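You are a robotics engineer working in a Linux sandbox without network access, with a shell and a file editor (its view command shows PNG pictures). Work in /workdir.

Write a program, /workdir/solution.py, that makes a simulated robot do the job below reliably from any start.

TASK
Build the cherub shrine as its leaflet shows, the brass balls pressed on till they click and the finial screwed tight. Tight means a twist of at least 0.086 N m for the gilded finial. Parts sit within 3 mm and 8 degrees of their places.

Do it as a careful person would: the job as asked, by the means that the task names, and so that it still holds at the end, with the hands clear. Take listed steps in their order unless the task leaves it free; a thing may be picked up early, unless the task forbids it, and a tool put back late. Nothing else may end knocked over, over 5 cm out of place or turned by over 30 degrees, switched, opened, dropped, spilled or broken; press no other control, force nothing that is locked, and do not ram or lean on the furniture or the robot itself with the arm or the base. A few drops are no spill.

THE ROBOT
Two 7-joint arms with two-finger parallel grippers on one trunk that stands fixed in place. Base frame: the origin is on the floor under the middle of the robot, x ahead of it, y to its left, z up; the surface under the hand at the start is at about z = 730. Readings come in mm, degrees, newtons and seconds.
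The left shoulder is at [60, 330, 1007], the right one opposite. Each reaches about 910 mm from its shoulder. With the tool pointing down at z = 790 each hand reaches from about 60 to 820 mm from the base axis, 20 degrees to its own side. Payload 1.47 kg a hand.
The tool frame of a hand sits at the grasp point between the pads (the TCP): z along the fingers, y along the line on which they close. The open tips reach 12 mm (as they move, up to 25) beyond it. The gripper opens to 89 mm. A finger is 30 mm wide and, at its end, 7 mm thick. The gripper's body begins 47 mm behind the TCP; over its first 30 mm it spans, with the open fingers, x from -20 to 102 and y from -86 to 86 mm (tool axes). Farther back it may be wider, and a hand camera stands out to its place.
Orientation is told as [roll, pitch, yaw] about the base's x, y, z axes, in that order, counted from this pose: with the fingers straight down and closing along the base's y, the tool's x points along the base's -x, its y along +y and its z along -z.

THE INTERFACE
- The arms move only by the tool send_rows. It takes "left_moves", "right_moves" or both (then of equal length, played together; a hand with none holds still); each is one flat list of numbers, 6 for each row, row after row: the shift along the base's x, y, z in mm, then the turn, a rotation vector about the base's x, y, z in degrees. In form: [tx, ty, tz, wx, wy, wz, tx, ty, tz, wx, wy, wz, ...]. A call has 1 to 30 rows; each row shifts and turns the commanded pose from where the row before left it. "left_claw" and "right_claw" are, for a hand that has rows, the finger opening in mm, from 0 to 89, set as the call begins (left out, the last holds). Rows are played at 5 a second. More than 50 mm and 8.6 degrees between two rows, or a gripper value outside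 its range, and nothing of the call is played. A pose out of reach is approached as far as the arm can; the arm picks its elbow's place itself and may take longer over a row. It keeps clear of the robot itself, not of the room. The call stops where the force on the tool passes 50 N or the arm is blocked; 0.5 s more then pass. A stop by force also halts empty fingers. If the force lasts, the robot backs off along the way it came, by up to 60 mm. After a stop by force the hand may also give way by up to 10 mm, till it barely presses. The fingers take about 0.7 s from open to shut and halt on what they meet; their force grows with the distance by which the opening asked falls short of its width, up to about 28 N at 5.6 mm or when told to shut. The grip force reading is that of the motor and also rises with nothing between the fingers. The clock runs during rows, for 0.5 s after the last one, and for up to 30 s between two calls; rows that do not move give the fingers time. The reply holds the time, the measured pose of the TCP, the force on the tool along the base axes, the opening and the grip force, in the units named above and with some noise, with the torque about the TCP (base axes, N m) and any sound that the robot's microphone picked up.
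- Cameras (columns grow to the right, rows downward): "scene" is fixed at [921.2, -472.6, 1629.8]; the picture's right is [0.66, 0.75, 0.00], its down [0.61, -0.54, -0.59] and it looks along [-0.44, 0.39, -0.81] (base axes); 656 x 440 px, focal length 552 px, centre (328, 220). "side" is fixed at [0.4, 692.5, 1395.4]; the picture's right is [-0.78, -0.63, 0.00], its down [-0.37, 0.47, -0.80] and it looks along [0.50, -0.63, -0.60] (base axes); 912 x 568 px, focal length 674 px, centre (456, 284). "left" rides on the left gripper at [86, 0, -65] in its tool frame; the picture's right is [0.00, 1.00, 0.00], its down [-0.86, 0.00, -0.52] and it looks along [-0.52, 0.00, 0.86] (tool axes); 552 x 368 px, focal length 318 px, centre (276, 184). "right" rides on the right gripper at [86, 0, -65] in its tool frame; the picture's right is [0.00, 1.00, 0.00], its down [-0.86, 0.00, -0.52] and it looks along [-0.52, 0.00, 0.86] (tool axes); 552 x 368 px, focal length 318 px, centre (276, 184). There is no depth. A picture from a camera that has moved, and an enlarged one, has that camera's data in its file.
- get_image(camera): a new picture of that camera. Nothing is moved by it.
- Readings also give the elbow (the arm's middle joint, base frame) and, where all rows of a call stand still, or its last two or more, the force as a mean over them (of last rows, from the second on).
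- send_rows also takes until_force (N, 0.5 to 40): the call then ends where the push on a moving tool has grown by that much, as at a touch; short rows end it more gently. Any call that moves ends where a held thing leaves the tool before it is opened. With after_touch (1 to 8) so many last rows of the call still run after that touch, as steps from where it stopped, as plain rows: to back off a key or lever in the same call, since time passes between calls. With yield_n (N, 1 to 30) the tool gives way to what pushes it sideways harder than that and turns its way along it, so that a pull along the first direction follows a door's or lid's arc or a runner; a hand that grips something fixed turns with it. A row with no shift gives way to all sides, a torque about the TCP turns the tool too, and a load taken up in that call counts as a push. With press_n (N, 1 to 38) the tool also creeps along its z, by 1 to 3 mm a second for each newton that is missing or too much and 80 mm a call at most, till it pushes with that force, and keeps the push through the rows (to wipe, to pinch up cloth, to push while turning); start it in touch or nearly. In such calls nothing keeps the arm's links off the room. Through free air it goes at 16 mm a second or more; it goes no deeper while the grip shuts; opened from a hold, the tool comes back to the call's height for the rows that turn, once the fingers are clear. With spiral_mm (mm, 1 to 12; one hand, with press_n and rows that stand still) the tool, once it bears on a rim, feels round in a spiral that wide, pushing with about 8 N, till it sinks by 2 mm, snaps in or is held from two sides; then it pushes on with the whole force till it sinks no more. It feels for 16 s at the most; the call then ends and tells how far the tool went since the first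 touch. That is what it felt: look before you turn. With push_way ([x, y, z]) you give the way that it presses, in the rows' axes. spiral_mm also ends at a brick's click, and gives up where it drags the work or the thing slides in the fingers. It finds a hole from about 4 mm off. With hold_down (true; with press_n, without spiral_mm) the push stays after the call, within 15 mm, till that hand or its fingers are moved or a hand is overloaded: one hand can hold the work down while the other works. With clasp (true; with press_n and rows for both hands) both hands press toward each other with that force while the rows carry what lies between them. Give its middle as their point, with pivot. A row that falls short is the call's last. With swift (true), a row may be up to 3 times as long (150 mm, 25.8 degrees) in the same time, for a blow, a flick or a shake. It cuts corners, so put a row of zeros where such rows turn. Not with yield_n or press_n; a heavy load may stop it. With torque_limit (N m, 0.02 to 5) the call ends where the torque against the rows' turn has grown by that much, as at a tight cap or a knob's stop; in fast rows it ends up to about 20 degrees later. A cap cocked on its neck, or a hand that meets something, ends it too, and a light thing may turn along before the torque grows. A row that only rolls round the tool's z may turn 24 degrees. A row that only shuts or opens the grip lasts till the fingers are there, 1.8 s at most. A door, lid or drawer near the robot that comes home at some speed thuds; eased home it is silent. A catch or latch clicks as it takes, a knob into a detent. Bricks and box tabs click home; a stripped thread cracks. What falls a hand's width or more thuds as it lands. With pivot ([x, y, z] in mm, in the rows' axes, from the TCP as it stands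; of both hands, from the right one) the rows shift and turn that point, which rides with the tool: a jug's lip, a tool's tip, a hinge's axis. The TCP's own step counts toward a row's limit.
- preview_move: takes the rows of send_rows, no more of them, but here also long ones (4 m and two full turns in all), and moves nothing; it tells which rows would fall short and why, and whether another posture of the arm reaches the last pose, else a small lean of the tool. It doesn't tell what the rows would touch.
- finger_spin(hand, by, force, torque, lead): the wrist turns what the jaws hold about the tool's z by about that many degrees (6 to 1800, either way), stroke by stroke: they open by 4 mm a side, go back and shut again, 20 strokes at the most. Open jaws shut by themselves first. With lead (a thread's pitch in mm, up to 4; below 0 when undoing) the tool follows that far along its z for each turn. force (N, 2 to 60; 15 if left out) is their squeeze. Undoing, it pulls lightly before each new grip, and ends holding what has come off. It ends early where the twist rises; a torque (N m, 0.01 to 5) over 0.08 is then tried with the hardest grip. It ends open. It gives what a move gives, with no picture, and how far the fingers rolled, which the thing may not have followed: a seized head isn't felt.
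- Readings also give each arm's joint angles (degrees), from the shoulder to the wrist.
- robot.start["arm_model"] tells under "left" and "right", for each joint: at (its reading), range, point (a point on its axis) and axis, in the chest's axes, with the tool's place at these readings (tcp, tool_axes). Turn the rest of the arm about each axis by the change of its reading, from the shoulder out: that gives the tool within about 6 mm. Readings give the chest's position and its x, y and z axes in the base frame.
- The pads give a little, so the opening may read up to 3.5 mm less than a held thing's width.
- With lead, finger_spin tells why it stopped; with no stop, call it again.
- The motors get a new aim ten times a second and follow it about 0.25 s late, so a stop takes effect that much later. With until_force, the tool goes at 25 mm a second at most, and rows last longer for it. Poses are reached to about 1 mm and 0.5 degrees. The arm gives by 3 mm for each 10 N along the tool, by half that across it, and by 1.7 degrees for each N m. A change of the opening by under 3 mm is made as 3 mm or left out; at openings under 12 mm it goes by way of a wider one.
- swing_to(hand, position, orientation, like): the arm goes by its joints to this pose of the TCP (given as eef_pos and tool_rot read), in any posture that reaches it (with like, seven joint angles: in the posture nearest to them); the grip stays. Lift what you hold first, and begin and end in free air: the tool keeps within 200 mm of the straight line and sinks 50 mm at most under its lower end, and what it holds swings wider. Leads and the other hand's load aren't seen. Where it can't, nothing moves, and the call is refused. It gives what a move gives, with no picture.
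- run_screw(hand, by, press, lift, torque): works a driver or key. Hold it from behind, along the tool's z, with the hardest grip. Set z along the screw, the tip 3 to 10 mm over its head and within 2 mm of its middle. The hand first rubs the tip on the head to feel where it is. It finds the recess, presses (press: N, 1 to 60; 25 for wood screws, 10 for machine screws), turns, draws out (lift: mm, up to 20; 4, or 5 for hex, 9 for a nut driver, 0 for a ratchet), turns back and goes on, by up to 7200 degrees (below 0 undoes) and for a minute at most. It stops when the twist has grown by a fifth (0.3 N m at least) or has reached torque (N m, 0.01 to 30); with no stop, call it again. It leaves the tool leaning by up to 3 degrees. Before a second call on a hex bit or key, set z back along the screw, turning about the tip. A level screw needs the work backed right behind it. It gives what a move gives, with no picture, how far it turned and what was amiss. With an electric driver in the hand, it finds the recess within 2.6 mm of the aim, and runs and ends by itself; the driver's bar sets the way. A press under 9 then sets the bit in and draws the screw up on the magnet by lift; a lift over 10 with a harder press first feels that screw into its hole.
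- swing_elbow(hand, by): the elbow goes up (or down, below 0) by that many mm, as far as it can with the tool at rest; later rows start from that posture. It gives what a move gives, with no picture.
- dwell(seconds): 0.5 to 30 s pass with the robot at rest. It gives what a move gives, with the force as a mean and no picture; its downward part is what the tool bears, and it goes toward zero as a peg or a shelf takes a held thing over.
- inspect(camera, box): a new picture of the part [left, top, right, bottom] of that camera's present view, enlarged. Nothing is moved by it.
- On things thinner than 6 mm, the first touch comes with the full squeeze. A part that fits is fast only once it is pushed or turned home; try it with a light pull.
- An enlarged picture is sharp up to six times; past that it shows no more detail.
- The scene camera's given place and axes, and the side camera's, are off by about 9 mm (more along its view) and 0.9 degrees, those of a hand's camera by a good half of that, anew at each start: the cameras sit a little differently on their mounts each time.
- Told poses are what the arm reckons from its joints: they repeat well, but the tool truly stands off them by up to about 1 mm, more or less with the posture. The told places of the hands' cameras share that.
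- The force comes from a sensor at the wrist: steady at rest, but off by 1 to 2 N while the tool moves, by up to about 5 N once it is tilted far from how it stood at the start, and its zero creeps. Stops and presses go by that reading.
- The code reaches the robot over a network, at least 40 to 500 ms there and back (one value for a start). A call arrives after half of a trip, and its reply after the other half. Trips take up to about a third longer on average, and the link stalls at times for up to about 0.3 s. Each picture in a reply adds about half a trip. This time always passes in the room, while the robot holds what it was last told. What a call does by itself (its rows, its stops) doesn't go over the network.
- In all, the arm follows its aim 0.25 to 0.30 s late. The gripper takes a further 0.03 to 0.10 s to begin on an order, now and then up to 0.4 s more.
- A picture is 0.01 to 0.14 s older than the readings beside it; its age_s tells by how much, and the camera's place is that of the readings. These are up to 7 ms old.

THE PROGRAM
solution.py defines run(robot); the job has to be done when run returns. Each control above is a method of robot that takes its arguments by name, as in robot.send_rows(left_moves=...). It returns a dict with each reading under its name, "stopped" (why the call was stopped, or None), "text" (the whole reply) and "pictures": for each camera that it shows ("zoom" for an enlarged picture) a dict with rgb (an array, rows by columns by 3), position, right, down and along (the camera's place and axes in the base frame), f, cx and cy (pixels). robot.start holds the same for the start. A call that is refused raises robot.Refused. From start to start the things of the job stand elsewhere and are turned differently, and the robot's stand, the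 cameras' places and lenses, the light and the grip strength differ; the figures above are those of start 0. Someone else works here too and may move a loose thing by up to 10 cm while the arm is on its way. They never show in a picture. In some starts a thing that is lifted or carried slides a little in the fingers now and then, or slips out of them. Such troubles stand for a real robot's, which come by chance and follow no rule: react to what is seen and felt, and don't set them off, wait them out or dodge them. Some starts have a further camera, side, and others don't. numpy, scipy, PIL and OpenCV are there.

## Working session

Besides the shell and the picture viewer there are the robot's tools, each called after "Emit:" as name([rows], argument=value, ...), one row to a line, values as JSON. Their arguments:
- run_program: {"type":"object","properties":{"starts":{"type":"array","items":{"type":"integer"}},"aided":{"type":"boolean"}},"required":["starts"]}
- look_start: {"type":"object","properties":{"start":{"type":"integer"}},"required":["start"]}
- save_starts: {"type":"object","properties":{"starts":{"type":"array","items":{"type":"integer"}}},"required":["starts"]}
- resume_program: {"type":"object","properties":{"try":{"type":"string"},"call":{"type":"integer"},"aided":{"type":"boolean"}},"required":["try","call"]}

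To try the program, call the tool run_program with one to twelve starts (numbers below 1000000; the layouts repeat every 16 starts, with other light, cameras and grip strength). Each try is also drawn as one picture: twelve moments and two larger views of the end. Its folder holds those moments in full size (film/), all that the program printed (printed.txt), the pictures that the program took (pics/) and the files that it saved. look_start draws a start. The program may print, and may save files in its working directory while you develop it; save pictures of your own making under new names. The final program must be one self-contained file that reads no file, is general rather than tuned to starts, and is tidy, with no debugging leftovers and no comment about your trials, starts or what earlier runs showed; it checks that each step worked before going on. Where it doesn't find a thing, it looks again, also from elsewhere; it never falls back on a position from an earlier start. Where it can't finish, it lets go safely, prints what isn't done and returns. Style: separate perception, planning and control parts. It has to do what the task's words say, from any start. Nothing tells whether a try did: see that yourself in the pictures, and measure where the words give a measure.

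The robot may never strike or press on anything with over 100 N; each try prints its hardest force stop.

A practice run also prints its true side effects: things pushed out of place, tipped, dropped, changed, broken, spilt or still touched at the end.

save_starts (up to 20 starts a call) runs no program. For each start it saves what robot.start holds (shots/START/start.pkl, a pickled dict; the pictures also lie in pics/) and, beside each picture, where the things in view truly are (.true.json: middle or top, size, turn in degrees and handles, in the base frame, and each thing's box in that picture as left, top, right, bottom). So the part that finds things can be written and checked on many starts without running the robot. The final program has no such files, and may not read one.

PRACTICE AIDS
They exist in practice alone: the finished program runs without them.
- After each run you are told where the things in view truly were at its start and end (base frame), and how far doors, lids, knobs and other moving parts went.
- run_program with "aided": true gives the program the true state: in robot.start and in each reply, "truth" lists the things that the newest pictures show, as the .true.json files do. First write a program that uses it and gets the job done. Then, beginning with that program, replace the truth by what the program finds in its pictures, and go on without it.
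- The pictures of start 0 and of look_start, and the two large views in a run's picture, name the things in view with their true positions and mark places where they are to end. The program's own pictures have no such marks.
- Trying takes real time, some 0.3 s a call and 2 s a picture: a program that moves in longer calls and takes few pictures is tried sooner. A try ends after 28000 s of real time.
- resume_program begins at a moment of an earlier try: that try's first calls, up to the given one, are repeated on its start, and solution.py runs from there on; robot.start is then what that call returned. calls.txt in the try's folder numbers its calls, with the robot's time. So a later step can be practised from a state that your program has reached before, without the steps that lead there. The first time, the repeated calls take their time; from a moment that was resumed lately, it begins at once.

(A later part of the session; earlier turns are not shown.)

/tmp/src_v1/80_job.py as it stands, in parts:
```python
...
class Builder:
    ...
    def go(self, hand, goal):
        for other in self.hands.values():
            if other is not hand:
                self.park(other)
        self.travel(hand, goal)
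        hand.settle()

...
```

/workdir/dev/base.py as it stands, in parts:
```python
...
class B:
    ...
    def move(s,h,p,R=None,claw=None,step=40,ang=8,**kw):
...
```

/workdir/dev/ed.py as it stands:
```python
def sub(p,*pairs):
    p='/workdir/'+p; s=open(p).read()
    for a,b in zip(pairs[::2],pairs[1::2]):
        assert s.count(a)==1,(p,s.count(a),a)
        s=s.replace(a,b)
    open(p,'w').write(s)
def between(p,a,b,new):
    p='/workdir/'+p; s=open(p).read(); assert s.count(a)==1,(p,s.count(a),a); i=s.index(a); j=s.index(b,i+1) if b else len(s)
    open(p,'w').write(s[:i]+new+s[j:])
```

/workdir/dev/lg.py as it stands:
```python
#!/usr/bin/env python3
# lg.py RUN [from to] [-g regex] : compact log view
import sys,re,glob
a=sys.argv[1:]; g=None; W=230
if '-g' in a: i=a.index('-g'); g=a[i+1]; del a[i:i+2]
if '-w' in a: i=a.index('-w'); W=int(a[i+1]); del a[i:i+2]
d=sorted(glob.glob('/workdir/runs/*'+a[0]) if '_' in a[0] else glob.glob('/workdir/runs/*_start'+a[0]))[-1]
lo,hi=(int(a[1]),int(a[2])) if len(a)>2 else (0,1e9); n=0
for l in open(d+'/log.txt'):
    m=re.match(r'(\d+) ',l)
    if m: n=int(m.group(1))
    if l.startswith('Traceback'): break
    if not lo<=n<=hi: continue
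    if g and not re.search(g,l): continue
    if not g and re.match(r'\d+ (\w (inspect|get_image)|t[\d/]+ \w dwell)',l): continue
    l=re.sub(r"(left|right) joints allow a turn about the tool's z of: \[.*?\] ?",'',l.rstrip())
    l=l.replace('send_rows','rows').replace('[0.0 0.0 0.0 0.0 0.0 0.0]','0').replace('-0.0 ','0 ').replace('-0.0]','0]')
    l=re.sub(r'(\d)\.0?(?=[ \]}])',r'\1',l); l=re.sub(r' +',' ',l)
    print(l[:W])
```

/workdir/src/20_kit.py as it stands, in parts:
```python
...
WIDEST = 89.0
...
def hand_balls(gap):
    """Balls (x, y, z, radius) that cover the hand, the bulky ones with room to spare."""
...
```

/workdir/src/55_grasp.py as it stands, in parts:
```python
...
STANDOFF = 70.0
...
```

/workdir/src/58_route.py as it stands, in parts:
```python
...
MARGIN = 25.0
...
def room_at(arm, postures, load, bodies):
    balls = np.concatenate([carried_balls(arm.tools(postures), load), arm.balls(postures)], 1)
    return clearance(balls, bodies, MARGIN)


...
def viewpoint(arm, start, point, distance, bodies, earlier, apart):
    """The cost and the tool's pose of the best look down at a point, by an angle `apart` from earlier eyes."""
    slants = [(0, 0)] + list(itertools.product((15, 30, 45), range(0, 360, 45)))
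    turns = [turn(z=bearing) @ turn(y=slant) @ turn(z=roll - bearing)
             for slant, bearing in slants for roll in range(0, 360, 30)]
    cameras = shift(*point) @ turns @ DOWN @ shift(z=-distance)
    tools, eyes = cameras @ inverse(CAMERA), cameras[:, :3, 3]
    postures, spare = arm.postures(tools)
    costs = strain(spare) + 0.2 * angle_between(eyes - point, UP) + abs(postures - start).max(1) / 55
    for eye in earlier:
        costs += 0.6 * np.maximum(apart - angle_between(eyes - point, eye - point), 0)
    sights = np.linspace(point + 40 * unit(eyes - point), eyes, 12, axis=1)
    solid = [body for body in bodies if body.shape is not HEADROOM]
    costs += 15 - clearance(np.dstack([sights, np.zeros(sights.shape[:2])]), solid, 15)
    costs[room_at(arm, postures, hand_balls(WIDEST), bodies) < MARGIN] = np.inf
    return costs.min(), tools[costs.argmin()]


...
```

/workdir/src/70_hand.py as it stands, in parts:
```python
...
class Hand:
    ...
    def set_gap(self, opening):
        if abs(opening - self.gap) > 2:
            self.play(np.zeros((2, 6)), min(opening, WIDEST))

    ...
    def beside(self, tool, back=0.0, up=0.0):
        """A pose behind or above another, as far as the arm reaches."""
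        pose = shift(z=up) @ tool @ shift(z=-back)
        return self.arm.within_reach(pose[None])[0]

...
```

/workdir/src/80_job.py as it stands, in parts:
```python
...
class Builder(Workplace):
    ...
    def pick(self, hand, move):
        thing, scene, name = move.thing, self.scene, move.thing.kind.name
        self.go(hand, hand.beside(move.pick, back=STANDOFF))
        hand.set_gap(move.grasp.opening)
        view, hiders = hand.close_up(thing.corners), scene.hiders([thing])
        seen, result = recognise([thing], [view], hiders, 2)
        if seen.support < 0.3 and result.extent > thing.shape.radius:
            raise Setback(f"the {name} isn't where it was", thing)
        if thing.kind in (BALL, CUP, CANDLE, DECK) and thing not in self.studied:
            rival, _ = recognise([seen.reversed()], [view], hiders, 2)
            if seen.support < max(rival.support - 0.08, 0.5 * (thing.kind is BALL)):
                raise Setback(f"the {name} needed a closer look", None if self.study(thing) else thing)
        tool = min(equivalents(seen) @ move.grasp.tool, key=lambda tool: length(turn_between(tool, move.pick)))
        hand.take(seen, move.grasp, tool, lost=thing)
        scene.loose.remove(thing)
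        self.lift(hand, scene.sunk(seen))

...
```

```bash
cd /workdir/dev; cat > /tmp/x.py <<'E'
from ed import *
sub('src/58_route.py','room_at(arm, postures, hand_balls(WIDEST), bodies) < MARGIN','room_at(arm, postures, np.r_[hand_balls(WIDEST), hand_balls(15)], bodies) < MARGIN')
sub('src/80_job.py','''        self.go(hand, hand.beside(move.pick, back=STANDOFF))
''','''        hand.set_gap(min(hand.gap, move.grasp.opening))
        self.go(hand, hand.beside(move.pick, back=STANDOFF))
''')
E
python3 - < /tmp/x.py; cd ..; dev/lg.py 046_start29 190 400 -g "^>> |MOVE|FIT.*(pick|held|follow)|TRUE" -w 130 | head -70
```

```text
 TRUE black deck [536 49 831] 2 4 3
 FIT 0190_054_fit_held_deck sup 0.20 ext 630 moved [ 0.73 0.33 -0.11 0.08 0.48 -0.13]
 FIT 0190_055_follow_host_plinth sup 0.75 ext 385 moved [-0.03 0 0 -0 -0 0 ]
>> peck deck rim [ -0.34 0.15 -22.08 0.1 -0.23 -0.04]
>> peck deck IN [ 0.16 -0.25 -2.98 -0 -0.23 0.05]
 TRUE black deck [537 48 807] 2 0 4
MOVE left ball [353, -284, 751] up1 s0.78 -> [465 76 813] cost 0 w 19 lean 0 0.0
 FIT 0204_057_pick_ball sup 0.71 ext 57 moved [ 0.35 -0.25 -0 0 -0 0.69]
 FIT 0204_058_pick_ball sup 0.27 ext 129 moved [ 1.37 -0.4 -0.46 0 0 0.57]
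 FIT 0212_059_follow_host_plinth sup 0.63 ext 812 moved [-0.61 -0.39 0 -0 -0 -0.01]
 FIT 0212_060_follow_host_plinth sup 0.62 ext 811 moved [-0.66 -0.42 0 -0 -0 -0.04]
 FIT 0213_061_fit_held_ball sup 0.08 ext 48 moved [ 2.02 -0.19 0.01 0.01 -0.02 -0.01]
 FIT 0213_062_fit_held_ball sup 0.37 ext 50 moved [-7.78 -0.18 -0.01 0.16 0.09 0.02]
 FIT 0213_063_fit_held_ball sup 0.85 ext 49 moved [ 0 0.02 -8.4 -0.02 0.02 -0 ]
 FIT 0213_064_fit_held_ball sup 0.85 ext 50 moved [ 0.1 -0 -0.08 -0.02 0.02 -0 ]
 FIT 0216_065_fit_held_ball sup 0.71 ext 34 moved [ 0.07 0 -0 0 0.02 0 ]
 FIT 0216_066_follow_host_plinth sup 0.65 ext 783 moved [ 0.49 -0.05 0 0 0 -0.15]
>> peck ball rim [-0.69 0.37 -7.54 0.06 0.07 0.3 ]
>> peck ball rim [-1.29 -0.33 -7.74 0.06 0.07 -0.3 ]
>> peck ball rim [ 0.01 0.27 -7.44 0.11 0.26 0.2 ]
>> peck ball rim [-0.29 0.57 -7.34 0.08 0.17 -0.3 ]
>> peck ball rim [-0.89 -0.63 -7.64 -0.11 0.22 0.2 ]
>> peck ball rim [ 0.21 -0.03 -7.34 0.15 0.05 0.2 ]
>> peck ball rim [-0.99 0.27 -7.54 -0.09 0.32 -0.3 ]
>> peck ball rim [-0.39 -1.13 -7.44 0.13 -0.05 0.2 ]
>> peck ball rim [ 0.11 0.67 -7.54 -0.09 0.32 -0.2 ]
>> peck ball rim [-0.39 -0.13 -7.64 0.08 0.17 -0.3 ]
>> Step 6: the ball doesn't go into its seat.
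 FIT 0265_067_follow_host_plinth sup 0.68 ext 755 moved [-0.54 0.13 0 -0 -0 0.05]
 FIT 0265_068_follow_host_plinth sup 0.64 ext 785 moved [-0.56 0.07 0 -0 -0 0.07]
 FIT 0266_069_fit_held_ball sup 0.85 ext 50 moved [-0.11 0 -0.01 -0 0.04 -0 ]
 FIT 0266_070_fit_held_ball sup 0.85 ext 50 moved [-0.11 0 -0.01 -0 0.04 -0 ]
 FIT 0266_071_fit_held_ball sup 0.85 ext 50 moved [-0 0 -0.1 -0 0.02 -0 ]
 FIT 0266_072_fit_held_ball sup 0.85 ext 50 moved [ 0.09 -0 -0.08 -0 0.02 -0 ]
 FIT 0269_073_fit_held_ball sup 0.69 ext 34 moved [ 0.06 -0.01 -0 0.02 0.02 0 ]
 FIT 0269_074_follow_host_plinth sup 0.64 ext 792 moved [ 0.43 -0.09 0 -0 0 -0.06]
>> peck ball rim [-0.42 0.37 -7.35 0.15 0.17 0.2 ]
>> peck ball rim [-0.62 0.27 -7.65 0.02 0.1 -0.2 ]
>> peck ball rim [-1.52 -0.13 -7.45 0.05 0.2 -0.3 ]
>> peck ball rim [ 0.28 -0.33 -7.45 0.15 0.17 0.1 ]
>> peck ball rim [-1.22 0.47 -7.45 -0.07 0.13 0.1 ]
>> peck ball rim [-0.62 -1.43 -7.75 -0.05 0.22 -0.5 ]
>> peck ball rim [ 0.38 0.47 -7.65 -0.02 0.32 0.1 ]
>> peck ball rim [-1.22 0.17 -7.55 0.05 0.2 0.1 ]
>> peck ball rim [ 0.58 -1.03 -7.55 0.31 0.02 0.1 ]
>> peck ball rim [-0.62 0.27 -7.55 0.05 0.2 0.1 ]
>> Step 6: the ball doesn't go into its seat.
 FIT 0320_075_follow_host_plinth sup 0.65 ext 792 moved [-0.67 0.26 0 -0 -0 -0 ]
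 FIT 0320_076_follow_host_plinth sup 0.64 ext 799 moved [-0.7 0.26 0 -0 -0 0.05]
 FIT 0321_077_fit_held_ball sup 0.85 ext 50 moved [-0.13 0.01 -0.01 -0.01 0.06 0 ]
 FIT 0321_078_fit_held_ball sup 0.85 ext 50 moved [-0.13 0.01 -0.01 -0.01 0.06 0 ]
 FIT 0321_079_fit_held_ball sup 0.85 ext 50 moved [-0 0.01 -0.13 -0.01 0.03 0 ]
 FIT 0321_080_fit_held_ball sup 0.85 ext 50 moved [ 0.17 0 -0.16 -0.01 0.03 0 ]
 FIT 0324_081_fit_held_ball sup 0.67 ext 35 moved [-0.9 0.01 -0.06 0 0.23 -0 ]
 FIT 0324_082_follow_host_plinth sup 0.60 ext 826 moved [ 0.66 -0.24 0 0 0 0.02]
>> peck ball rim [-1.11 0.43 -7.63 0.4 -0 -0.3 ]
>> peck ball rim [-0.61 0.23 -7.93 -0.23 0.37 0.1 ]
>> peck ball rim [-0.01 2.03 -8.23 0.18 -0.05 0.1 ]
>> peck ball rim [-1.81 -0.37 -7.63 0.08 -0.02 0.1 ]
>> peck ball rim [ 1.69 0.13 -8.03 0.16 0.27 0.1 ]
>> peck ball rim [-1.81 1.33 -8.23 -0.07 -0.19 -0 ]
>> peck ball rim [-0.41 -0.87 -7.83 0.01 0.1 -0.4 ]
>> peck ball rim [ 1.09 1.43 -7.63 0.09 0.39 0.1 ]
>> peck ball rim [-3.01 -0.47 -7.93 -0.04 -0.09 0.1 ]
>> peck ball rim [-0.81 0.13 -7.43 0.4 -0 -0.4 ]
>> Step 6: the ball doesn't go into its seat.
 FIT 0371_083_fit_held_ball sup 0.45 ext 50 moved [-2.39 0.17 -0.07 0.21 0.15 -0.02]
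 FIT 0371_084_fit_held_ball sup 0.44 ext 50 moved [-2.46 0.06 -0.07 0.13 0.11 -0.01]
 FIT 0371_085_fit_held_ball sup 0.75 ext 49 moved [ 0.03 -0.01 -2.59 -0.15 -0 -0 ]
 FIT 0371_086_fit_held_ball sup 0.79 ext 49 moved [ 0.56 -0.01 -0.47 -0.14 0.09 0 ]
```

```bash
cd /workdir; dev/lg.py 046_start23 330 890 -g "^>> (Step|INJ|peck timer)|MOVE|FIT.*(pick|held|follow).*(case|deck)|TRUE.*(case|deck|plinth)|spiral" -w 170 | head -90
```

```text
MOVE left ball [347, -63, 751] up1 s0.83 -> [ 526 -119 813] cost 0 w 19 lean 0 0.0
MOVE right ball [445, -361, 751] up1 s0.81 -> [464 20 813] cost 1.7 w 19 lean 0 0.0
>> Step 8: the ball slipped out of the fingers.
MOVE left ball [307, -333, 751] up1 s0.85 -> [464 20 813] cost 3 w 19 lean 8 7.0
MOVE left ball [440, 147, 756] up-0.1 s0.40 -> [309 153 751] cost 38.3 w 19 lean 26 44.0
>> Step 9: the ball isn't where it was.
>> Step 9: there is no way to bring the ball to its seat.
>> Step 9: there is no way to bring the ball to its seat.
>> Step 9: there is no way to bring the ball to its seat.
>> Step 9: there is no way to bring the ball to its seat.
>> Step 9: there is no way to bring the ball to its seat.
>> Step 9: there is no way to bring the ball to its seat.
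>> Step 9: there is no way to bring the ball to its seat.
MOVE left timer case [573, 281, 816] up1 s0.67 -> [503 -49 870] cost 0 w 50 lean 0 0.0
 FIT 0640_120_pick_case sup 0.62 ext 664 moved [-0.11 0.16 0.09 -0 0 0.07]
>> INJECT 10 timer case [600 162 929]
>> Step 10: the timer case slipped out of the fingers.
 TRUE gilded timer case [600 174 820] -74 6 2
MOVE left timer case [600, 174, 820] up1 s0.56 -> [503 -49 870] cost 0.6 w 50 lean 6 0.0
 FIT 0678_124_pick_case sup 0.61 ext 638 moved [ 0.25 0.21 -0.24 -0.18 -0.15 -0.04]
 TRUE gilded timer case [592 41 909] -90 0 3
 FIT 0686_127_fit_held_case sup 0.40 ext 454 moved [ 0.33 -0.08 -0.04 -0.3 0.82 0.23]
 FIT 0686_128_fit_held_case sup 0.40 ext 473 moved [-0.34 -0.47 -0.09 0.56 -1.06 0.32]
 FIT 0686_129_fit_held_case sup 0.43 ext 464 moved [-0.3 -0.44 -0.42 0.46 -0.75 0.31]
 FIT 0686_130_fit_held_case sup 0.43 ext 464 moved [-0.46 -0.39 -0.43 0.79 -1.7 0.11]
 FIT 0687_131_follow_host_deck sup 0.54 ext 1138 moved [ 0.1 0.07 0 -0 0 -0.19]
 FIT 0687_132_follow_host_deck sup 0.54 ext 1134 moved [ 0.1 0.08 0 -0 0 -0.2 ]
 TRUE gilded timer case [503 -49 887] -90 1 4
 FIT 0692_133_fit_held_case sup 0.59 ext 317 moved [ 0.11 -0.47 0.03 0.54 -0.23 0.27]
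 FIT 0692_134_follow_host_deck sup 0.56 ext 1299 moved [ 0.21 0.15 0 -0 0 -0.02]
>> peck timer case rim [-0.53 -0.73 -6.94 0.61 -0.13 0.15]
>> peck timer case rim [-0.03 0.17 -7.34 0.31 0.07 0.14]
>> peck timer case rim [ 0.97 0.57 -8.84 0.01 -0.03 0.04]
>> peck timer case rim [-0.83 1.17 -7.54 -0.29 -0.03 0.04]
>> peck timer case rim [ 0.67 -0.73 -9.04 0.21 -0.13 0.05]
726 t1153/1215 l rows {press_n: 8 push_way: [0 0 -1] spiral_mm: 3 moves: 3x0} -> [505.9 -48.3 917.6] [0.2 -1.2 -88.1] F[-3.8 3 9.2] g49.1 T[-0.12 0.33 -0.38] the left too
>> peck timer case rim [-2.03 -0.13 -5.34 0.61 -0.02 -1.26]
>> Step 10: the timer case doesn't go into its seat.
 FIT 0733_137_fit_held_case sup 0.39 ext 468 moved [-1.95 -0.54 -0.06 0.93 -2.35 -0.54]
 FIT 0733_138_fit_held_case sup 0.38 ext 473 moved [-1.94 -0.66 -0.05 1.15 -2.41 -0.5 ]
 FIT 0733_139_fit_held_case sup 0.39 ext 456 moved [-1.27 -0.44 -1.47 0.89 -2.7 -0.53]
 FIT 0733_140_fit_held_case sup 0.41 ext 464 moved [ 0.15 -0.12 -0.96 0.22 -0.08 0.06]
 FIT 0734_141_follow_host_deck sup 0.54 ext 1141 moved [-0.57 -0.73 0 -0 0 0.53]
 FIT 0734_142_follow_host_deck sup 0.54 ext 1141 moved [-0.62 -0.79 0 -0 0 0.55]
 FIT 0739_143_fit_held_case sup 0.55 ext 337 moved [ 0.05 -0.4 0 0.44 -0.15 0.21]
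 FIT 0739_144_follow_host_deck sup 0.55 ext 1306 moved [ 0.06 0.4 0 -0 0 -0 ]
>> peck timer case rim [-0.16 0.29 -7.13 0.21 0.2 0.16]
>> peck timer case rim [ 0.34 0.59 -7.13 0.11 0.09 0.16]
>> peck timer case rim [ 0.24 1.79 -8.73 0.02 -0.31 -0.05]
>> peck timer case rim [-1.36 -0.41 -8.43 -0.09 0.19 -0.04]
>> peck timer case rim [ 0.94 -0.31 -8.43 -0.09 0.09 -0.04]
771 t1219/1392 l rows {press_n: 8 push_way: [0 0 -1] spiral_mm: 3 moves: 3x0} -> [504.6 -48.5 917] [1 1.2 -89.7] F[-1.7 2.6 7.1] g49.1 T[-0.04 0.3 0.06] the left tool wen
>> peck timer case rim [-2.06 -0.61 -4.73 0.72 -0.6 0.84]
>> Step 10: the timer case doesn't go into its seat.
 TRUE gilded timer case [418 184 860] 45 7 5
 FIT 0777_145_fit_held_case sup 0.55 ext 479 moved [-0.71 -2.97 -0.19 4.08 -1.13 0.03]
 FIT 0777_146_fit_held_case sup 0.54 ext 479 moved [-0.71 -2.97 -0.19 4.08 -1.13 0.04]
 FIT 0777_147_fit_held_case sup 0.54 ext 477 moved [-0.58 -2.96 -0.27 4.09 -1.22 0.04]
 FIT 0777_148_fit_held_case sup 0.57 ext 473 moved [-0.48 -0.38 0.26 0.41 -0.87 0.17]
 TRUE gilded timer case [412 184 816] 45 0 6
MOVE left timer case [413, 184, 816] up1 s0.63 -> [502 -49 870] cost 0 w 50 lean 0 0.0
 FIT 0808_150_pick_case sup 0.67 ext 647 moved [-0.26 0.31 0.11 0 -0 -0.05]
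>> Step 10: the timer case slipped out of the fingers.
 TRUE gilded timer case [537 129 816] 177 0 7
MOVE left timer case [537, 129, 816] up1 s0.62 -> [502 -49 870] cost 0 w 50 lean 0 0.0
 FIT 0841_153_pick_case sup 0.63 ext 628 moved [ 0.15 -0.15 -0.07 -0 0 0.13]
 FIT 0850_156_fit_held_case sup 0.41 ext 462 moved [-0.32 -0.26 -0.07 0.19 0.53 0.12]
 FIT 0850_157_fit_held_case sup 0.47 ext 474 moved [-0.67 -0.35 -0.08 0.4 0.07 0.13]
 FIT 0850_158_fit_held_case sup 0.48 ext 474 moved [-0.12 -0.33 -0.83 0.32 -0.1 0.15]
 FIT 0850_159_fit_held_case sup 0.46 ext 476 moved [ 0.35 0.03 -0.49 -0.1 -0.1 0.03]
 FIT 0851_160_follow_host_deck sup 0.54 ext 1142 moved [-0.18 -0.64 0 -0 0 -0.71]
 FIT 0851_161_follow_host_deck sup 0.54 ext 1146 moved [-0.21 -0.68 0 -0 0 -0.74]
 FIT 0856_162_fit_held_case sup 0.36 ext 322 moved [ 0.96 0.39 0.04 -0.98 -0.1 -1.23]
 FIT 0856_163_follow_host_deck sup 0.54 ext 1317 moved [ 0.09 0.3 0 -0 0 -0.03]
>> peck timer case rim [-0.3 0.51 -8.93 -0.18 -0.13 -0.18]
>> peck timer case rim [-0.3 0.51 -8.93 -0.18 -0.13 -0.18]
>> peck timer case rim [-1.8 0.31 -8.53 0.02 -0.13 0.02]
>> peck timer case rim [ 0.4 -1.29 -8.83 0.02 -0.03 0.02]
>> peck timer case rim [-0.3 1.81 -8.73 0.02 -0.03 0.02]
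879 t1414/1719 l rows {press_n: 8 push_way: [0 0 -1] spiral_mm: 3 moves: 3x0} -> [500.6 -53 922.1] [0 -0.2 -92.1] F[2.1 0 7.5] g49.1 T[0.14 -0.06 0.07] the left tool went
>> peck timer case rim [ 0.5 1.41 -8.63 0.23 0.57 1.62]
>> Step 10: the timer case doesn't go into its seat.
 FIT 0886_166_fit_held_case sup 0.33 ext 494 moved [ 0.45 -0.78 0.01 2.17 0.54 -0.46]
 FIT 0886_167_fit_held_case sup 0.35 ext 459 moved [ 0.4 -3.23 0.03 4.62 0.61 1.08]
 FIT 0886_168_fit_held_case sup 0.43 ext 488 moved [ 0.23 -3.3 0.71 4.73 0.62 1.05]
 FIT 0886_169_fit_held_case sup 0.46 ext 467 moved [-0.53 -0.24 1.06 0.19 0.14 0.04]
 FIT 0887_170_follow_host_deck sup 0.56 ext 1141 moved [-0.47 -0.18 0 -0 0 0.41]
 FIT 0887_171_follow_host_deck sup 0.55 ext 1144 moved [-0.51 -0.21 0 -0 0 0.43]
```

```bash
cd /workdir; dev/lg.py 046_start23 886 1230 -g "^>> (Step|INJ|peck|fallen|SKIP)|MOVE|TRUE.*(case|deck|plinth|panel|wing)|spiral" -w 330 | head -70; dev/lg.py 046_start23 330 640 -g "STOCK|>> fallen|Step 8|left the tool" -w 150 | head -24
```

```text
>> peck timer case rim [ 0.2 -0.09 -8.21 0.5 0.17 0.28]
>> peck timer case rim [-0.2 0.11 -9.41 0.01 -0.24 -0.22]
>> peck timer case IN [-1.5 -1.89 -0.51 -0.19 -0.05 -0.22]
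 TRUE gilded timer case [502 -50 870] -89 0 8
MOVE right cherub panel [567, -349, 807] up1 s0.66 -> [463 -52 865] cost 0 w 3 lean 0 0.0
>> INJECT 11 cherub panel [ 556 -326 955]
>> Step 11: the cherub panel slipped out of the fingers.
 TRUE cherub panel [ 496 -318 775] -94 60 2
>> fallen r20 cherub panel [496, -318, 777] up0.5 s0.59
MOVE right cherub panel [496, -318, 777] up0.5 s0.59 -> [ 430 0 1080] cost 492.5 w 85 lean 7 37.0
>> Step 11: the fingers missed the cherub panel.
 TRUE cherub panel [ 491 -264 751] -104 86 3
>> fallen r20 cherub panel [491, -264, 754] up0.1 s0.61
MOVE left cherub panel [491, -264, 754] up0.1 s0.61 -> [ 430 0 1080] cost 483.9 w 85 lean 4 45.0
>> Step 11: the left arm has no clear way.
 TRUE cherub panel [ 424 -15 1073] -27 23 4
 TRUE resin wing [ 631 -172 733] 54 90 3
>> Step 11: the right hand was held up.
>> Step 11: the right hand was held up.
>> Step 11: the right hand was held up.
>> Step 11: the right hand was held up.
>> Step 11: the right hand was held up.
>> SKIP 11
 TRUE cherub panel [417 184 775] -1 67 5
MOVE right wing [490, -221, 775] up1 s0.62 -> [ 507 -135 914] cost 0.3 w 5.6 lean 3 0.0
 TRUE cherub panel [433 209 751] -5 84 6
>> Step 12: the wing isn't where it was.
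>> fallen r20 wing [631, -172, 735] up0 s0.51
MOVE right wing [560, -221, 775] up1 s0.69 -> [ 507 -135 914] cost 0.3 w 5.6 lean 3 0.0
>> INJECT 12 wing [ 547 -182 910]
>> Step 12: the wing slipped out of the fingers.
 TRUE resin wing [ 526 -234 756] -111 48 4
>> fallen r170 wing [526, -234, 755] up0.7 s0.75
>> fallen r20 wing [526, -234, 755] up0.7 s0.66
MOVE right wing [526, -234, 755] up0.7 s0.66 -> [ 507 -135 914] cost 5.4 w 5.6 lean 47 0.0
 TRUE resin wing [ 418 -150 1107] 0 50 5
 TRUE resin wing [ 507 -136 997] -89 2 6
 TRUE resin wing [ 507 -135 936] -89 1 7
>> peck wing IN [-0.16 0.24 -0.73 0.02 0.09 -0.04]
 TRUE resin wing [ 508 -137 913] -89 4 8
>> Step 13: there is no way to bring the wing to its seat.
388 t592/566 r swing_to -> [464.5 -46.9 877.8] [0 -0.8 -164.2] F[-2.6 3.3 -1.3] g0 T[-0.28 -0.24 -0.02] stopped (right hand): the held thing left the 
>> Step 8: the ball slipped out of the fingers.
STOCK 0.6s {} plinth [475, -50, 777] up1 s0.74; cog [591, -22, 748] up1 s0.39
STOCK 0.7s {}
>> fallen r170 ball [490, 31, 818] up0.8 s0.29
STOCK 0.2s {'ball': -1}
>> fallen r50 ball [499, -121, 813] up0.8 s0.21
STOCK 0.4s {} ball [616, 149, 740] up1 s0.46
STOCK 0.6s {} timer case [573, 281, 816] up1 s0.67; ball [616, 149, 740] up1 s0.45
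STOCK 0.6s {} timer case [573, 281, 816] up1 s0.67; ball [616, 149, 740] up1 s0.44
STOCK 0.6s {} timer case [573, 281, 816] up1 s0.67; ball [616, 149, 740] up1 s0.46
STOCK 0.6s {} timer case [573, 281, 816] up1 s0.67; ball [616, 149, 740] up1 s0.43
STOCK 0.5s {} timer case [573, 281, 816] up1 s0.67; ball [616, 149, 740] up1 s0.42
STOCK 0.6s {} timer case [573, 281, 816] up1 s0.67; ball [616, 149, 740] up1 s0.43
```

View /workdir/runs/046_start23/film.png

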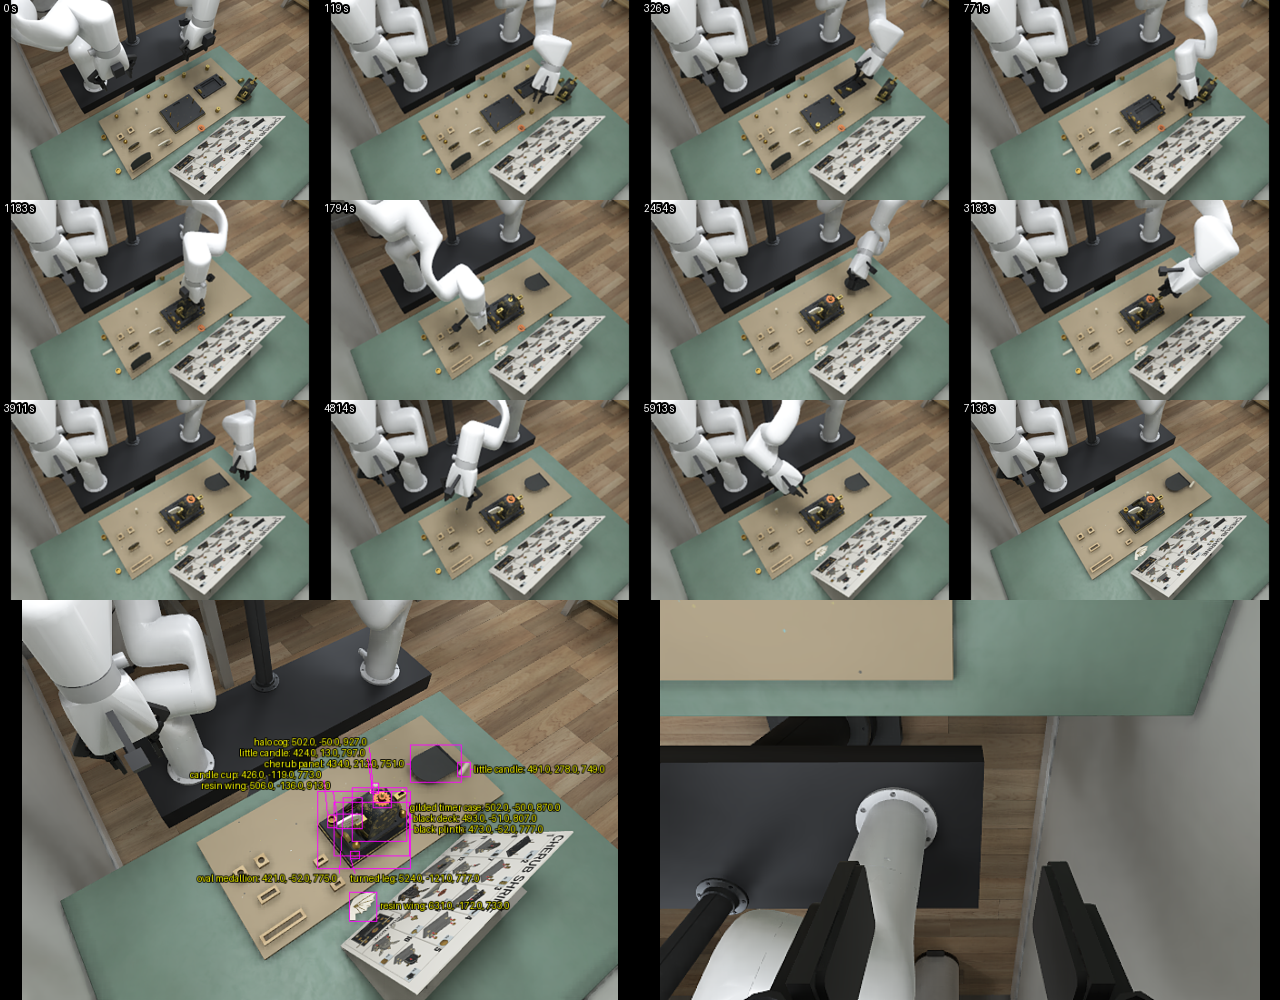

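```bash
cd /workdir
cat dev/t_fallen.py dev/t_plan.py; sed -n 1,200p src/37_tumble.py
```

```text
from lib import *
st=load(17)['start']; arms=[Arm(x,st) for x in('left','right')]
for f in sorted(glob.glob('/workdir/dev/fallen/*.pkl')):
    sc,t=ld(f)
    if sys.argv[1:] and not any(a in t.kind.name or a in f for a in sys.argv[1:]): continue
    t=sc.at_rest(t); sc.loose.append(t); t0=time.time()
    pl=Planner(sc,arms); G=grasps_of(t.kind); w=set()
    for a in arms: w|={g.width for g,c in zip(G,pl._access(a,t,t,equivalents)[0]) if np.isfinite(c)}
    out=[]
    for k in [i for i,s in enumerate(STEPS) if s.kind is t.kind]:
        while len(sc.shrine)<k: sc.shrine.append(sc.seat(STEPS[len(sc.shrine)]))
        p2=Planner(sc,arms,sc.target(STEPS[k])); p2._known=dict(pl._known); m=p2.first_move([t])
        out.append('%.0f'%m.cost+(' w%g lean %.0f>%.0f %s'%(m.grasp.width,angle_between(m.pick[:3,2],-UP),angle_between(m.place[:3,2],-UP),'seat' if m.goal is p2.seat else 'HAND w%g'%m.taken.width if m.taken else 'stop') if np.isfinite(m.cost) else ''))
    print(f[-8:-4],desc(t),'face %.0f'%angle_between(t.pose[:3,1],-UP),'widths',w,out,'%.0fs'%(time.time()-t0),flush=True)
from lib import *
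for s in map(int,sys.argv[1:]):
    sc=ld(f'/workdir/dev/sc{s}.pkl'); st=load(s)['start']; arms=[Arm(x,st) for x in('left','right')]; t0=time.time(); out=[]
    q={a:a.postures(a.rest[None])[0][0] for a in arms}
    for k,n in sc.surplus().items():
        for t in sorted([t for t in sc.loose if t.kind is k],key=lambda t:t.support)[:max(n,0)]: sc.loose.remove(t)
    def go(a,T,gap,held):
        T=a.within_reach(T[None])[0]; A=(a,q[a],T,load_balls(gap,held),sc.bodies()+robot_bodies(a,arms)); r=route(*A); r is None and dump(A,f'/tmp/route{s}_{len(sc.shrine)}.pkl'); q[a]=a.postures(T[None])[0][0]
        return 'X' if r is None else str(len(r))
    while len(sc.shrine)<len(STEPS):
        step=STEPS[len(sc.shrine)]; seat=sc.target(step); parts=[t for t in sc.loose if t.kind is step.kind]; nm=step.kind.name.split()[-1][:4]
        if not parts: out.append(nm+':none'); sc.shrine.append(seat); continue
        if step.kind is WING and len(parts)==2: parts=[one_of_pair(sc,arms,parts)]
        m=Planner(sc,arms,seat).first_move(parts)
        if np.isinf(m.cost): dump((sc,arms),f'/tmp/inf{s}_{len(sc.shrine)}.pkl'); out.append(f'{nm}:INF({desc(m.thing)})'); sc.loose.remove(m.thing); sc.shrine.append(seat); continue
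        a=m.arm; o=[x for x in arms if x is not a][0]; r=go(o,o.rest,40,None).replace('1','')
        r+='/'+go(a,m.pick@shift(z=-STANDOFF),m.grasp.opening,None); sc.loose.remove(m.thing); q[a]=a.postures(a.within_reach((shift(z=LIFT+14)@m.pick)[None]))[0][0]
        r+=go(a,shift(z=LIFT+(seat.kind.engagement if m.goal is seat else 14))@m.place,m.grasp.width,m.thing.at(inverse(m.pick)@m.thing.pose)); q[a]=a.postures(a.within_reach((m.place@shift(z=-STANDOFF))[None]))[0][0]
        (sc.shrine if m.goal is seat else sc.loose).append(m.goal)
        if m.cost>float(os.environ.get('C',30)) or 'X' in r: out.append(f"{nm}{'' if m.goal is seat else '*'}:{a.side[0]}{m.cost:.0f} w{m.grasp.width:.0f} {angle_between(m.pick[:3,2],-UP):.0f}>{angle_between(m.place[:3,2],-UP):.0f} {r}")
    print(s,'%.0fs'%(time.time()-t0),' | '.join(out),flush=True)
# ---------------------------------------------------------------------------
# Perception: finding a part that has fallen and may lean on anything
# ---------------------------------------------------------------------------

DIRECTIONS = 8


@lru_cache(maxsize=None)
def samples_of(shape, count=70):
    """Points on a shape's surface and on its sharp edges, both told from its middle; then the
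    surface's normals, the edges' directions and the normals of each edge's two faces."""
    points = np.random.default_rng(0).uniform(shape.low - 1, shape.high + 1, (20000, 3))
    points = points[abs(shape.distance(points) - 0.6) < 0.4]
    chosen = [points[0]]
    while len(chosen) < count:
        chosen.append(points[length(points[:, None] - chosen).min(1).argmax()])
    slopes = [shape.distance(chosen + step) - shape.distance(chosen - step) for step in 0.2 * np.eye(3)]
    edges = shape.edges[shape.sharp]
    run = np.r_[0, np.cumsum(length(edges[:, 1] - edges[:, 0]))]
    share, index = np.modf(np.interp((np.arange(count) + 0.5) * run[-1] / count, run, range(len(run))))
    starts, ends, first, second = edges[index.astype(int)].transpose(1, 0, 2)
    return np.array([chosen - shape.middle, starts + share[:, None] * (ends - starts) - shape.middle,
                     unit(np.transpose(slopes)), unit(ends - starts), first, second], np.float32)


class Space:
    """The distance to the known bodies, on a grid over the table round a point."""

    CELL = 4.0

    def __init__(self, bodies, centre, radius):
        self.centre, self.low = centre, np.r_[centre[:2] - radius, TABLE_HEIGHT - 4 * self.CELL]
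        size = (np.array([2 * radius, 2 * radius, 200]) / self.CELL).astype(int)
        self.grid = self.low + self.CELL * np.moveaxis(np.indices(size), 0, -1)
        self.room = np.reshape([distance_to(bodies, slab.reshape(-1, 3)) for slab in self.grid], size)

    def distance(self, points):
        cells = np.moveaxis((points - self.low) / self.CELL + 0.5, -1, 0).astype(int)
        return self.room.take(np.ravel_multi_index(cells, self.room.shape, mode="clip"))


class Clues:
    """What a view shows of a kind's colour and of edges, less what the scene's bodies account for."""

    def __init__(self, kind, view, scene, space):
        self.view, self.size, self.pixel = view, view.rgb.shape[:2], view.pixel_size(space.centre)
        self.depths = self._depths(space)
        self.colour, self.edges = self._sharp = self._colour(kind, scene), self._edges(scene)

    def _cells(self, pixels):
        columns, rows = np.moveaxis(pixels + 0.5, -1, 0).astype(int)
        return np.ravel_multi_index((rows, columns), self.size, mode="clip")

    def _depths(self, space):
        """How far each pixel sees."""
        skin = space.grid[abs(space.room + space.CELL / 2) <= space.CELL / 2]
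        depths = np.full(self.size, 1e4, np.float32)
        np.minimum.at(depths.ravel(), self._cells(self.view.project(skin)), length(skin - self.view.eye))
        depths = ndimage.minimum_filter(depths, int(1.3 * space.CELL / self.pixel) + 1)
        depths[Carving.cover(self.view, []) > 0] = depths[[0, -1]] = depths[:, [0, -1]] = 0
        return depths

    def _colour(self, kind, scene):
        """From 1 where a pixel speaks for the part to -1 where it shows the bare bench."""
        pixels = np.indices(self.size)[::-1].reshape(2, -1).T

        def over(body):
            return body.distance(self.view.on_level(pixels, body.bounds[1][2] - 1), 0).reshape(self.size) == 0

        def behind(bodies):
            return Carving.cover(self.view, bodies) > 0

        def has(colour):
            return colours_of(self.view) >> COLOURS.index(colour) & 1 > 0

        others = scene.hiders([scene.board])
        alike = [body for body in others if body is not scene.stands
                 and (body.kind.colour in (kind.colour, "print", "gilded") or kind.colour == "gilded")]
        cases = [np.where(over(scene.board), has("board"), has("table")), behind(alike) | ~over(scene.table),
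                 has(kind.colour), behind(others)]
        return np.select(cases, [-1, 0, 1, -0.3], 0.6 * (kind in FLAT)).astype(np.float32)

    def _edges(self, scene):
        """For each direction, how clearly each pixel has an unknown edge."""
        unknown = np.ones(self.size, bool)
        for body in scene.bodies([scene.wall]):
            trace = Trace(body, self.view, scene.hiders([body]), int(6 * body.shape.radius))
            unknown.ravel()[self._cells(self.view.project(transform(body.pose, trace.points)))] = False
        unknown = ndimage.distance_transform_edt(unknown) > 1 + 1.5 / self.pixel
        across, down, faint = slopes_of(self.view, 1.0)
        powers = np.float32([length(across * np.sin(angle) - down * np.cos(angle)) ** 2
                             for angle in np.arange(DIRECTIONS) * np.pi / DIRECTIONS])
        return unknown * np.maximum(powers - 4 * np.roll(powers, DIRECTIONS // 2, 0), 0) / (powers + faint ** 2)

    def blur(self, spread):
        """Lets the clues count from so far off."""
        def blurred(image, times):
            return cv2.GaussianBlur(image, (0, 0), times * spread / self.pixel)

        self.colour = blurred(self._sharp[0], 0.5)
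        self.edges = np.array([blurred(edges, 1) - blurred(edges, 3) for edges in self._sharp[1]])
        self.edges *= np.hypot(spread / self.pixel, 1.5)

    def colour_at(self, points):
        return self.colour.take(self._cells(self.view.project(points)))

    def rate(self, points, marks, normals, ways, first, second):
        """How well each of many poses of a part is borne out, given its samples at each."""
        def dot(one, other):
            return np.einsum("...i,...i", one, other)

        def seen(places):
            sights, pixels = self.view.eye - places, self.view.project(places)
            cells, depths = self._cells(pixels), np.sqrt(dot(sights, sights))
            return pixels, cells, sights * ((depths < self.depths.take(cells) + 5) / depths)[..., None]

        _, cells, sights = seen(points)
        colour = 3 * np.maximum(dot(normals, sights), 0) * self.colour.take(cells)
        pixels, cells, sights = seen(marks)
        angles = np.angle((self.view.project(marks + ways) - pixels) @ (1, 1j))
        cells += np.rint(angles * DIRECTIONS / np.pi).astype(int) % DIRECTIONS * self.depths.size
        edges = (np.maximum(dot(first, sights), dot(second, sights)) > 0) * self.edges.take(cells)
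        return (colour + edges).mean(1)


def tumbled(kind, views, scene, centre, radius, count=4000):
    """Poses in which a part that touches the scene would account for the views, with scores, the best first.

    Many random poses are each improved by small random steps, and ever fewer of them are kept.
    """
    shape, random = kind.shape, np.random.default_rng(0)
    space = Space(scene.bodies(), centre, radius + shape.radius)
    clues = [Clues(kind, view, scene, space) for view in views]

    def rated(turns, places):
        samples = samples_of(shape)[:, None] @ turns.transpose(0, 2, 1)
        samples[:2] += places[:, None]
        gaps = space.distance(samples[:2]).min((0, 2))
        misfit = np.maximum(np.maximum(gaps, -2 * gaps) - 4, 0)
        return np.mean([clue.rate(*samples) for clue in clues], 0) - 0.03 * misfit

    places = space.grid[(space.room > 1) & (space.room < 4 + 0.7 * shape.radius)]
    places = places[length((places - centre)[:, :2]) < radius]
    odds = np.exp(4 * np.mean([clue.colour_at(places) for clue in clues], 0, float))
    turns, places = Rotation.random(count, random).as_matrix(), random.choice(places, count, p=odds / odds.sum())
    for stage, spread in enumerate(np.geomspace(1 + shape.radius / 12, 1.2, 4)):
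        for clue in clues:
            clue.blur(spread)
        scores = rated(turns, places)
        for _ in range(10 * 2 ** stage):
            spins, steps = spread * random.normal(size=(2, len(places), 3)) * random.exponential(size=(2, len(places), 1))
            tried = Rotation.from_rotvec(2.5 * spins / shape.radius).as_matrix() @ turns
            rivals = rated(tried, places + steps)
            better = rivals > scores
            turns[better], places[better], scores[better] = tried[better], (places + steps)[better], rivals[better]
        best = np.argsort(-scores)[:len(scores) // 4]
        turns, places, scores = turns[best], places[best], scores[best]
    poses = np.tile(np.eye(4), (len(places), 1, 1))
    poses[:, :3, :3], poses[:, :3, 3] = turns, places - turns @ shape.middle
    return [(score, Thing(shape, pose, kind)) for score, pose in zip(scores, poses)]


def find_fallen(kind, views, scene, centre, radius, least):
    """A part in whatever pose within a radius of a point; None if no pose scores the `least`."""
    def best_of(things):
        reach = 1.5 + kind.shape.radius / 50
        slack = np.repeat([reach, np.degrees(3 * reach / kind.shape.radius)], 3)
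        best = max((fit(thing, views, slack, reach, scene.hiders()) for thing in things), key=lambda fit: fit.evidence)
        return Thing(kind.shape, best.pose, kind, best.support)

    proposed, guesses = tumbled(kind, views, scene, centre, radius) if views else [], []
    for score, thing in proposed:
        if score > max(0.5 * proposed[0][0], least) and not any(map(thing.is_like, guesses)):
            guesses.append(thing)
    if not guesses:
        return None
    thing = best_of(guesses[:6])
    heart = kind.shape.middle + samples_of(kind.shape)[0].mean(0)
    flips = [0 * UP, *180 * np.eye(3), *[share * TOOTH * UP for share in (0.25, 0.5, 0.75) if kind is COG]]
    for _ in range(2):
        thing = best_of([thing.at(thing.pose @ turned(np.eye(4), flip, heart)) for flip in flips])
    return scene.at_rest(thing)
```

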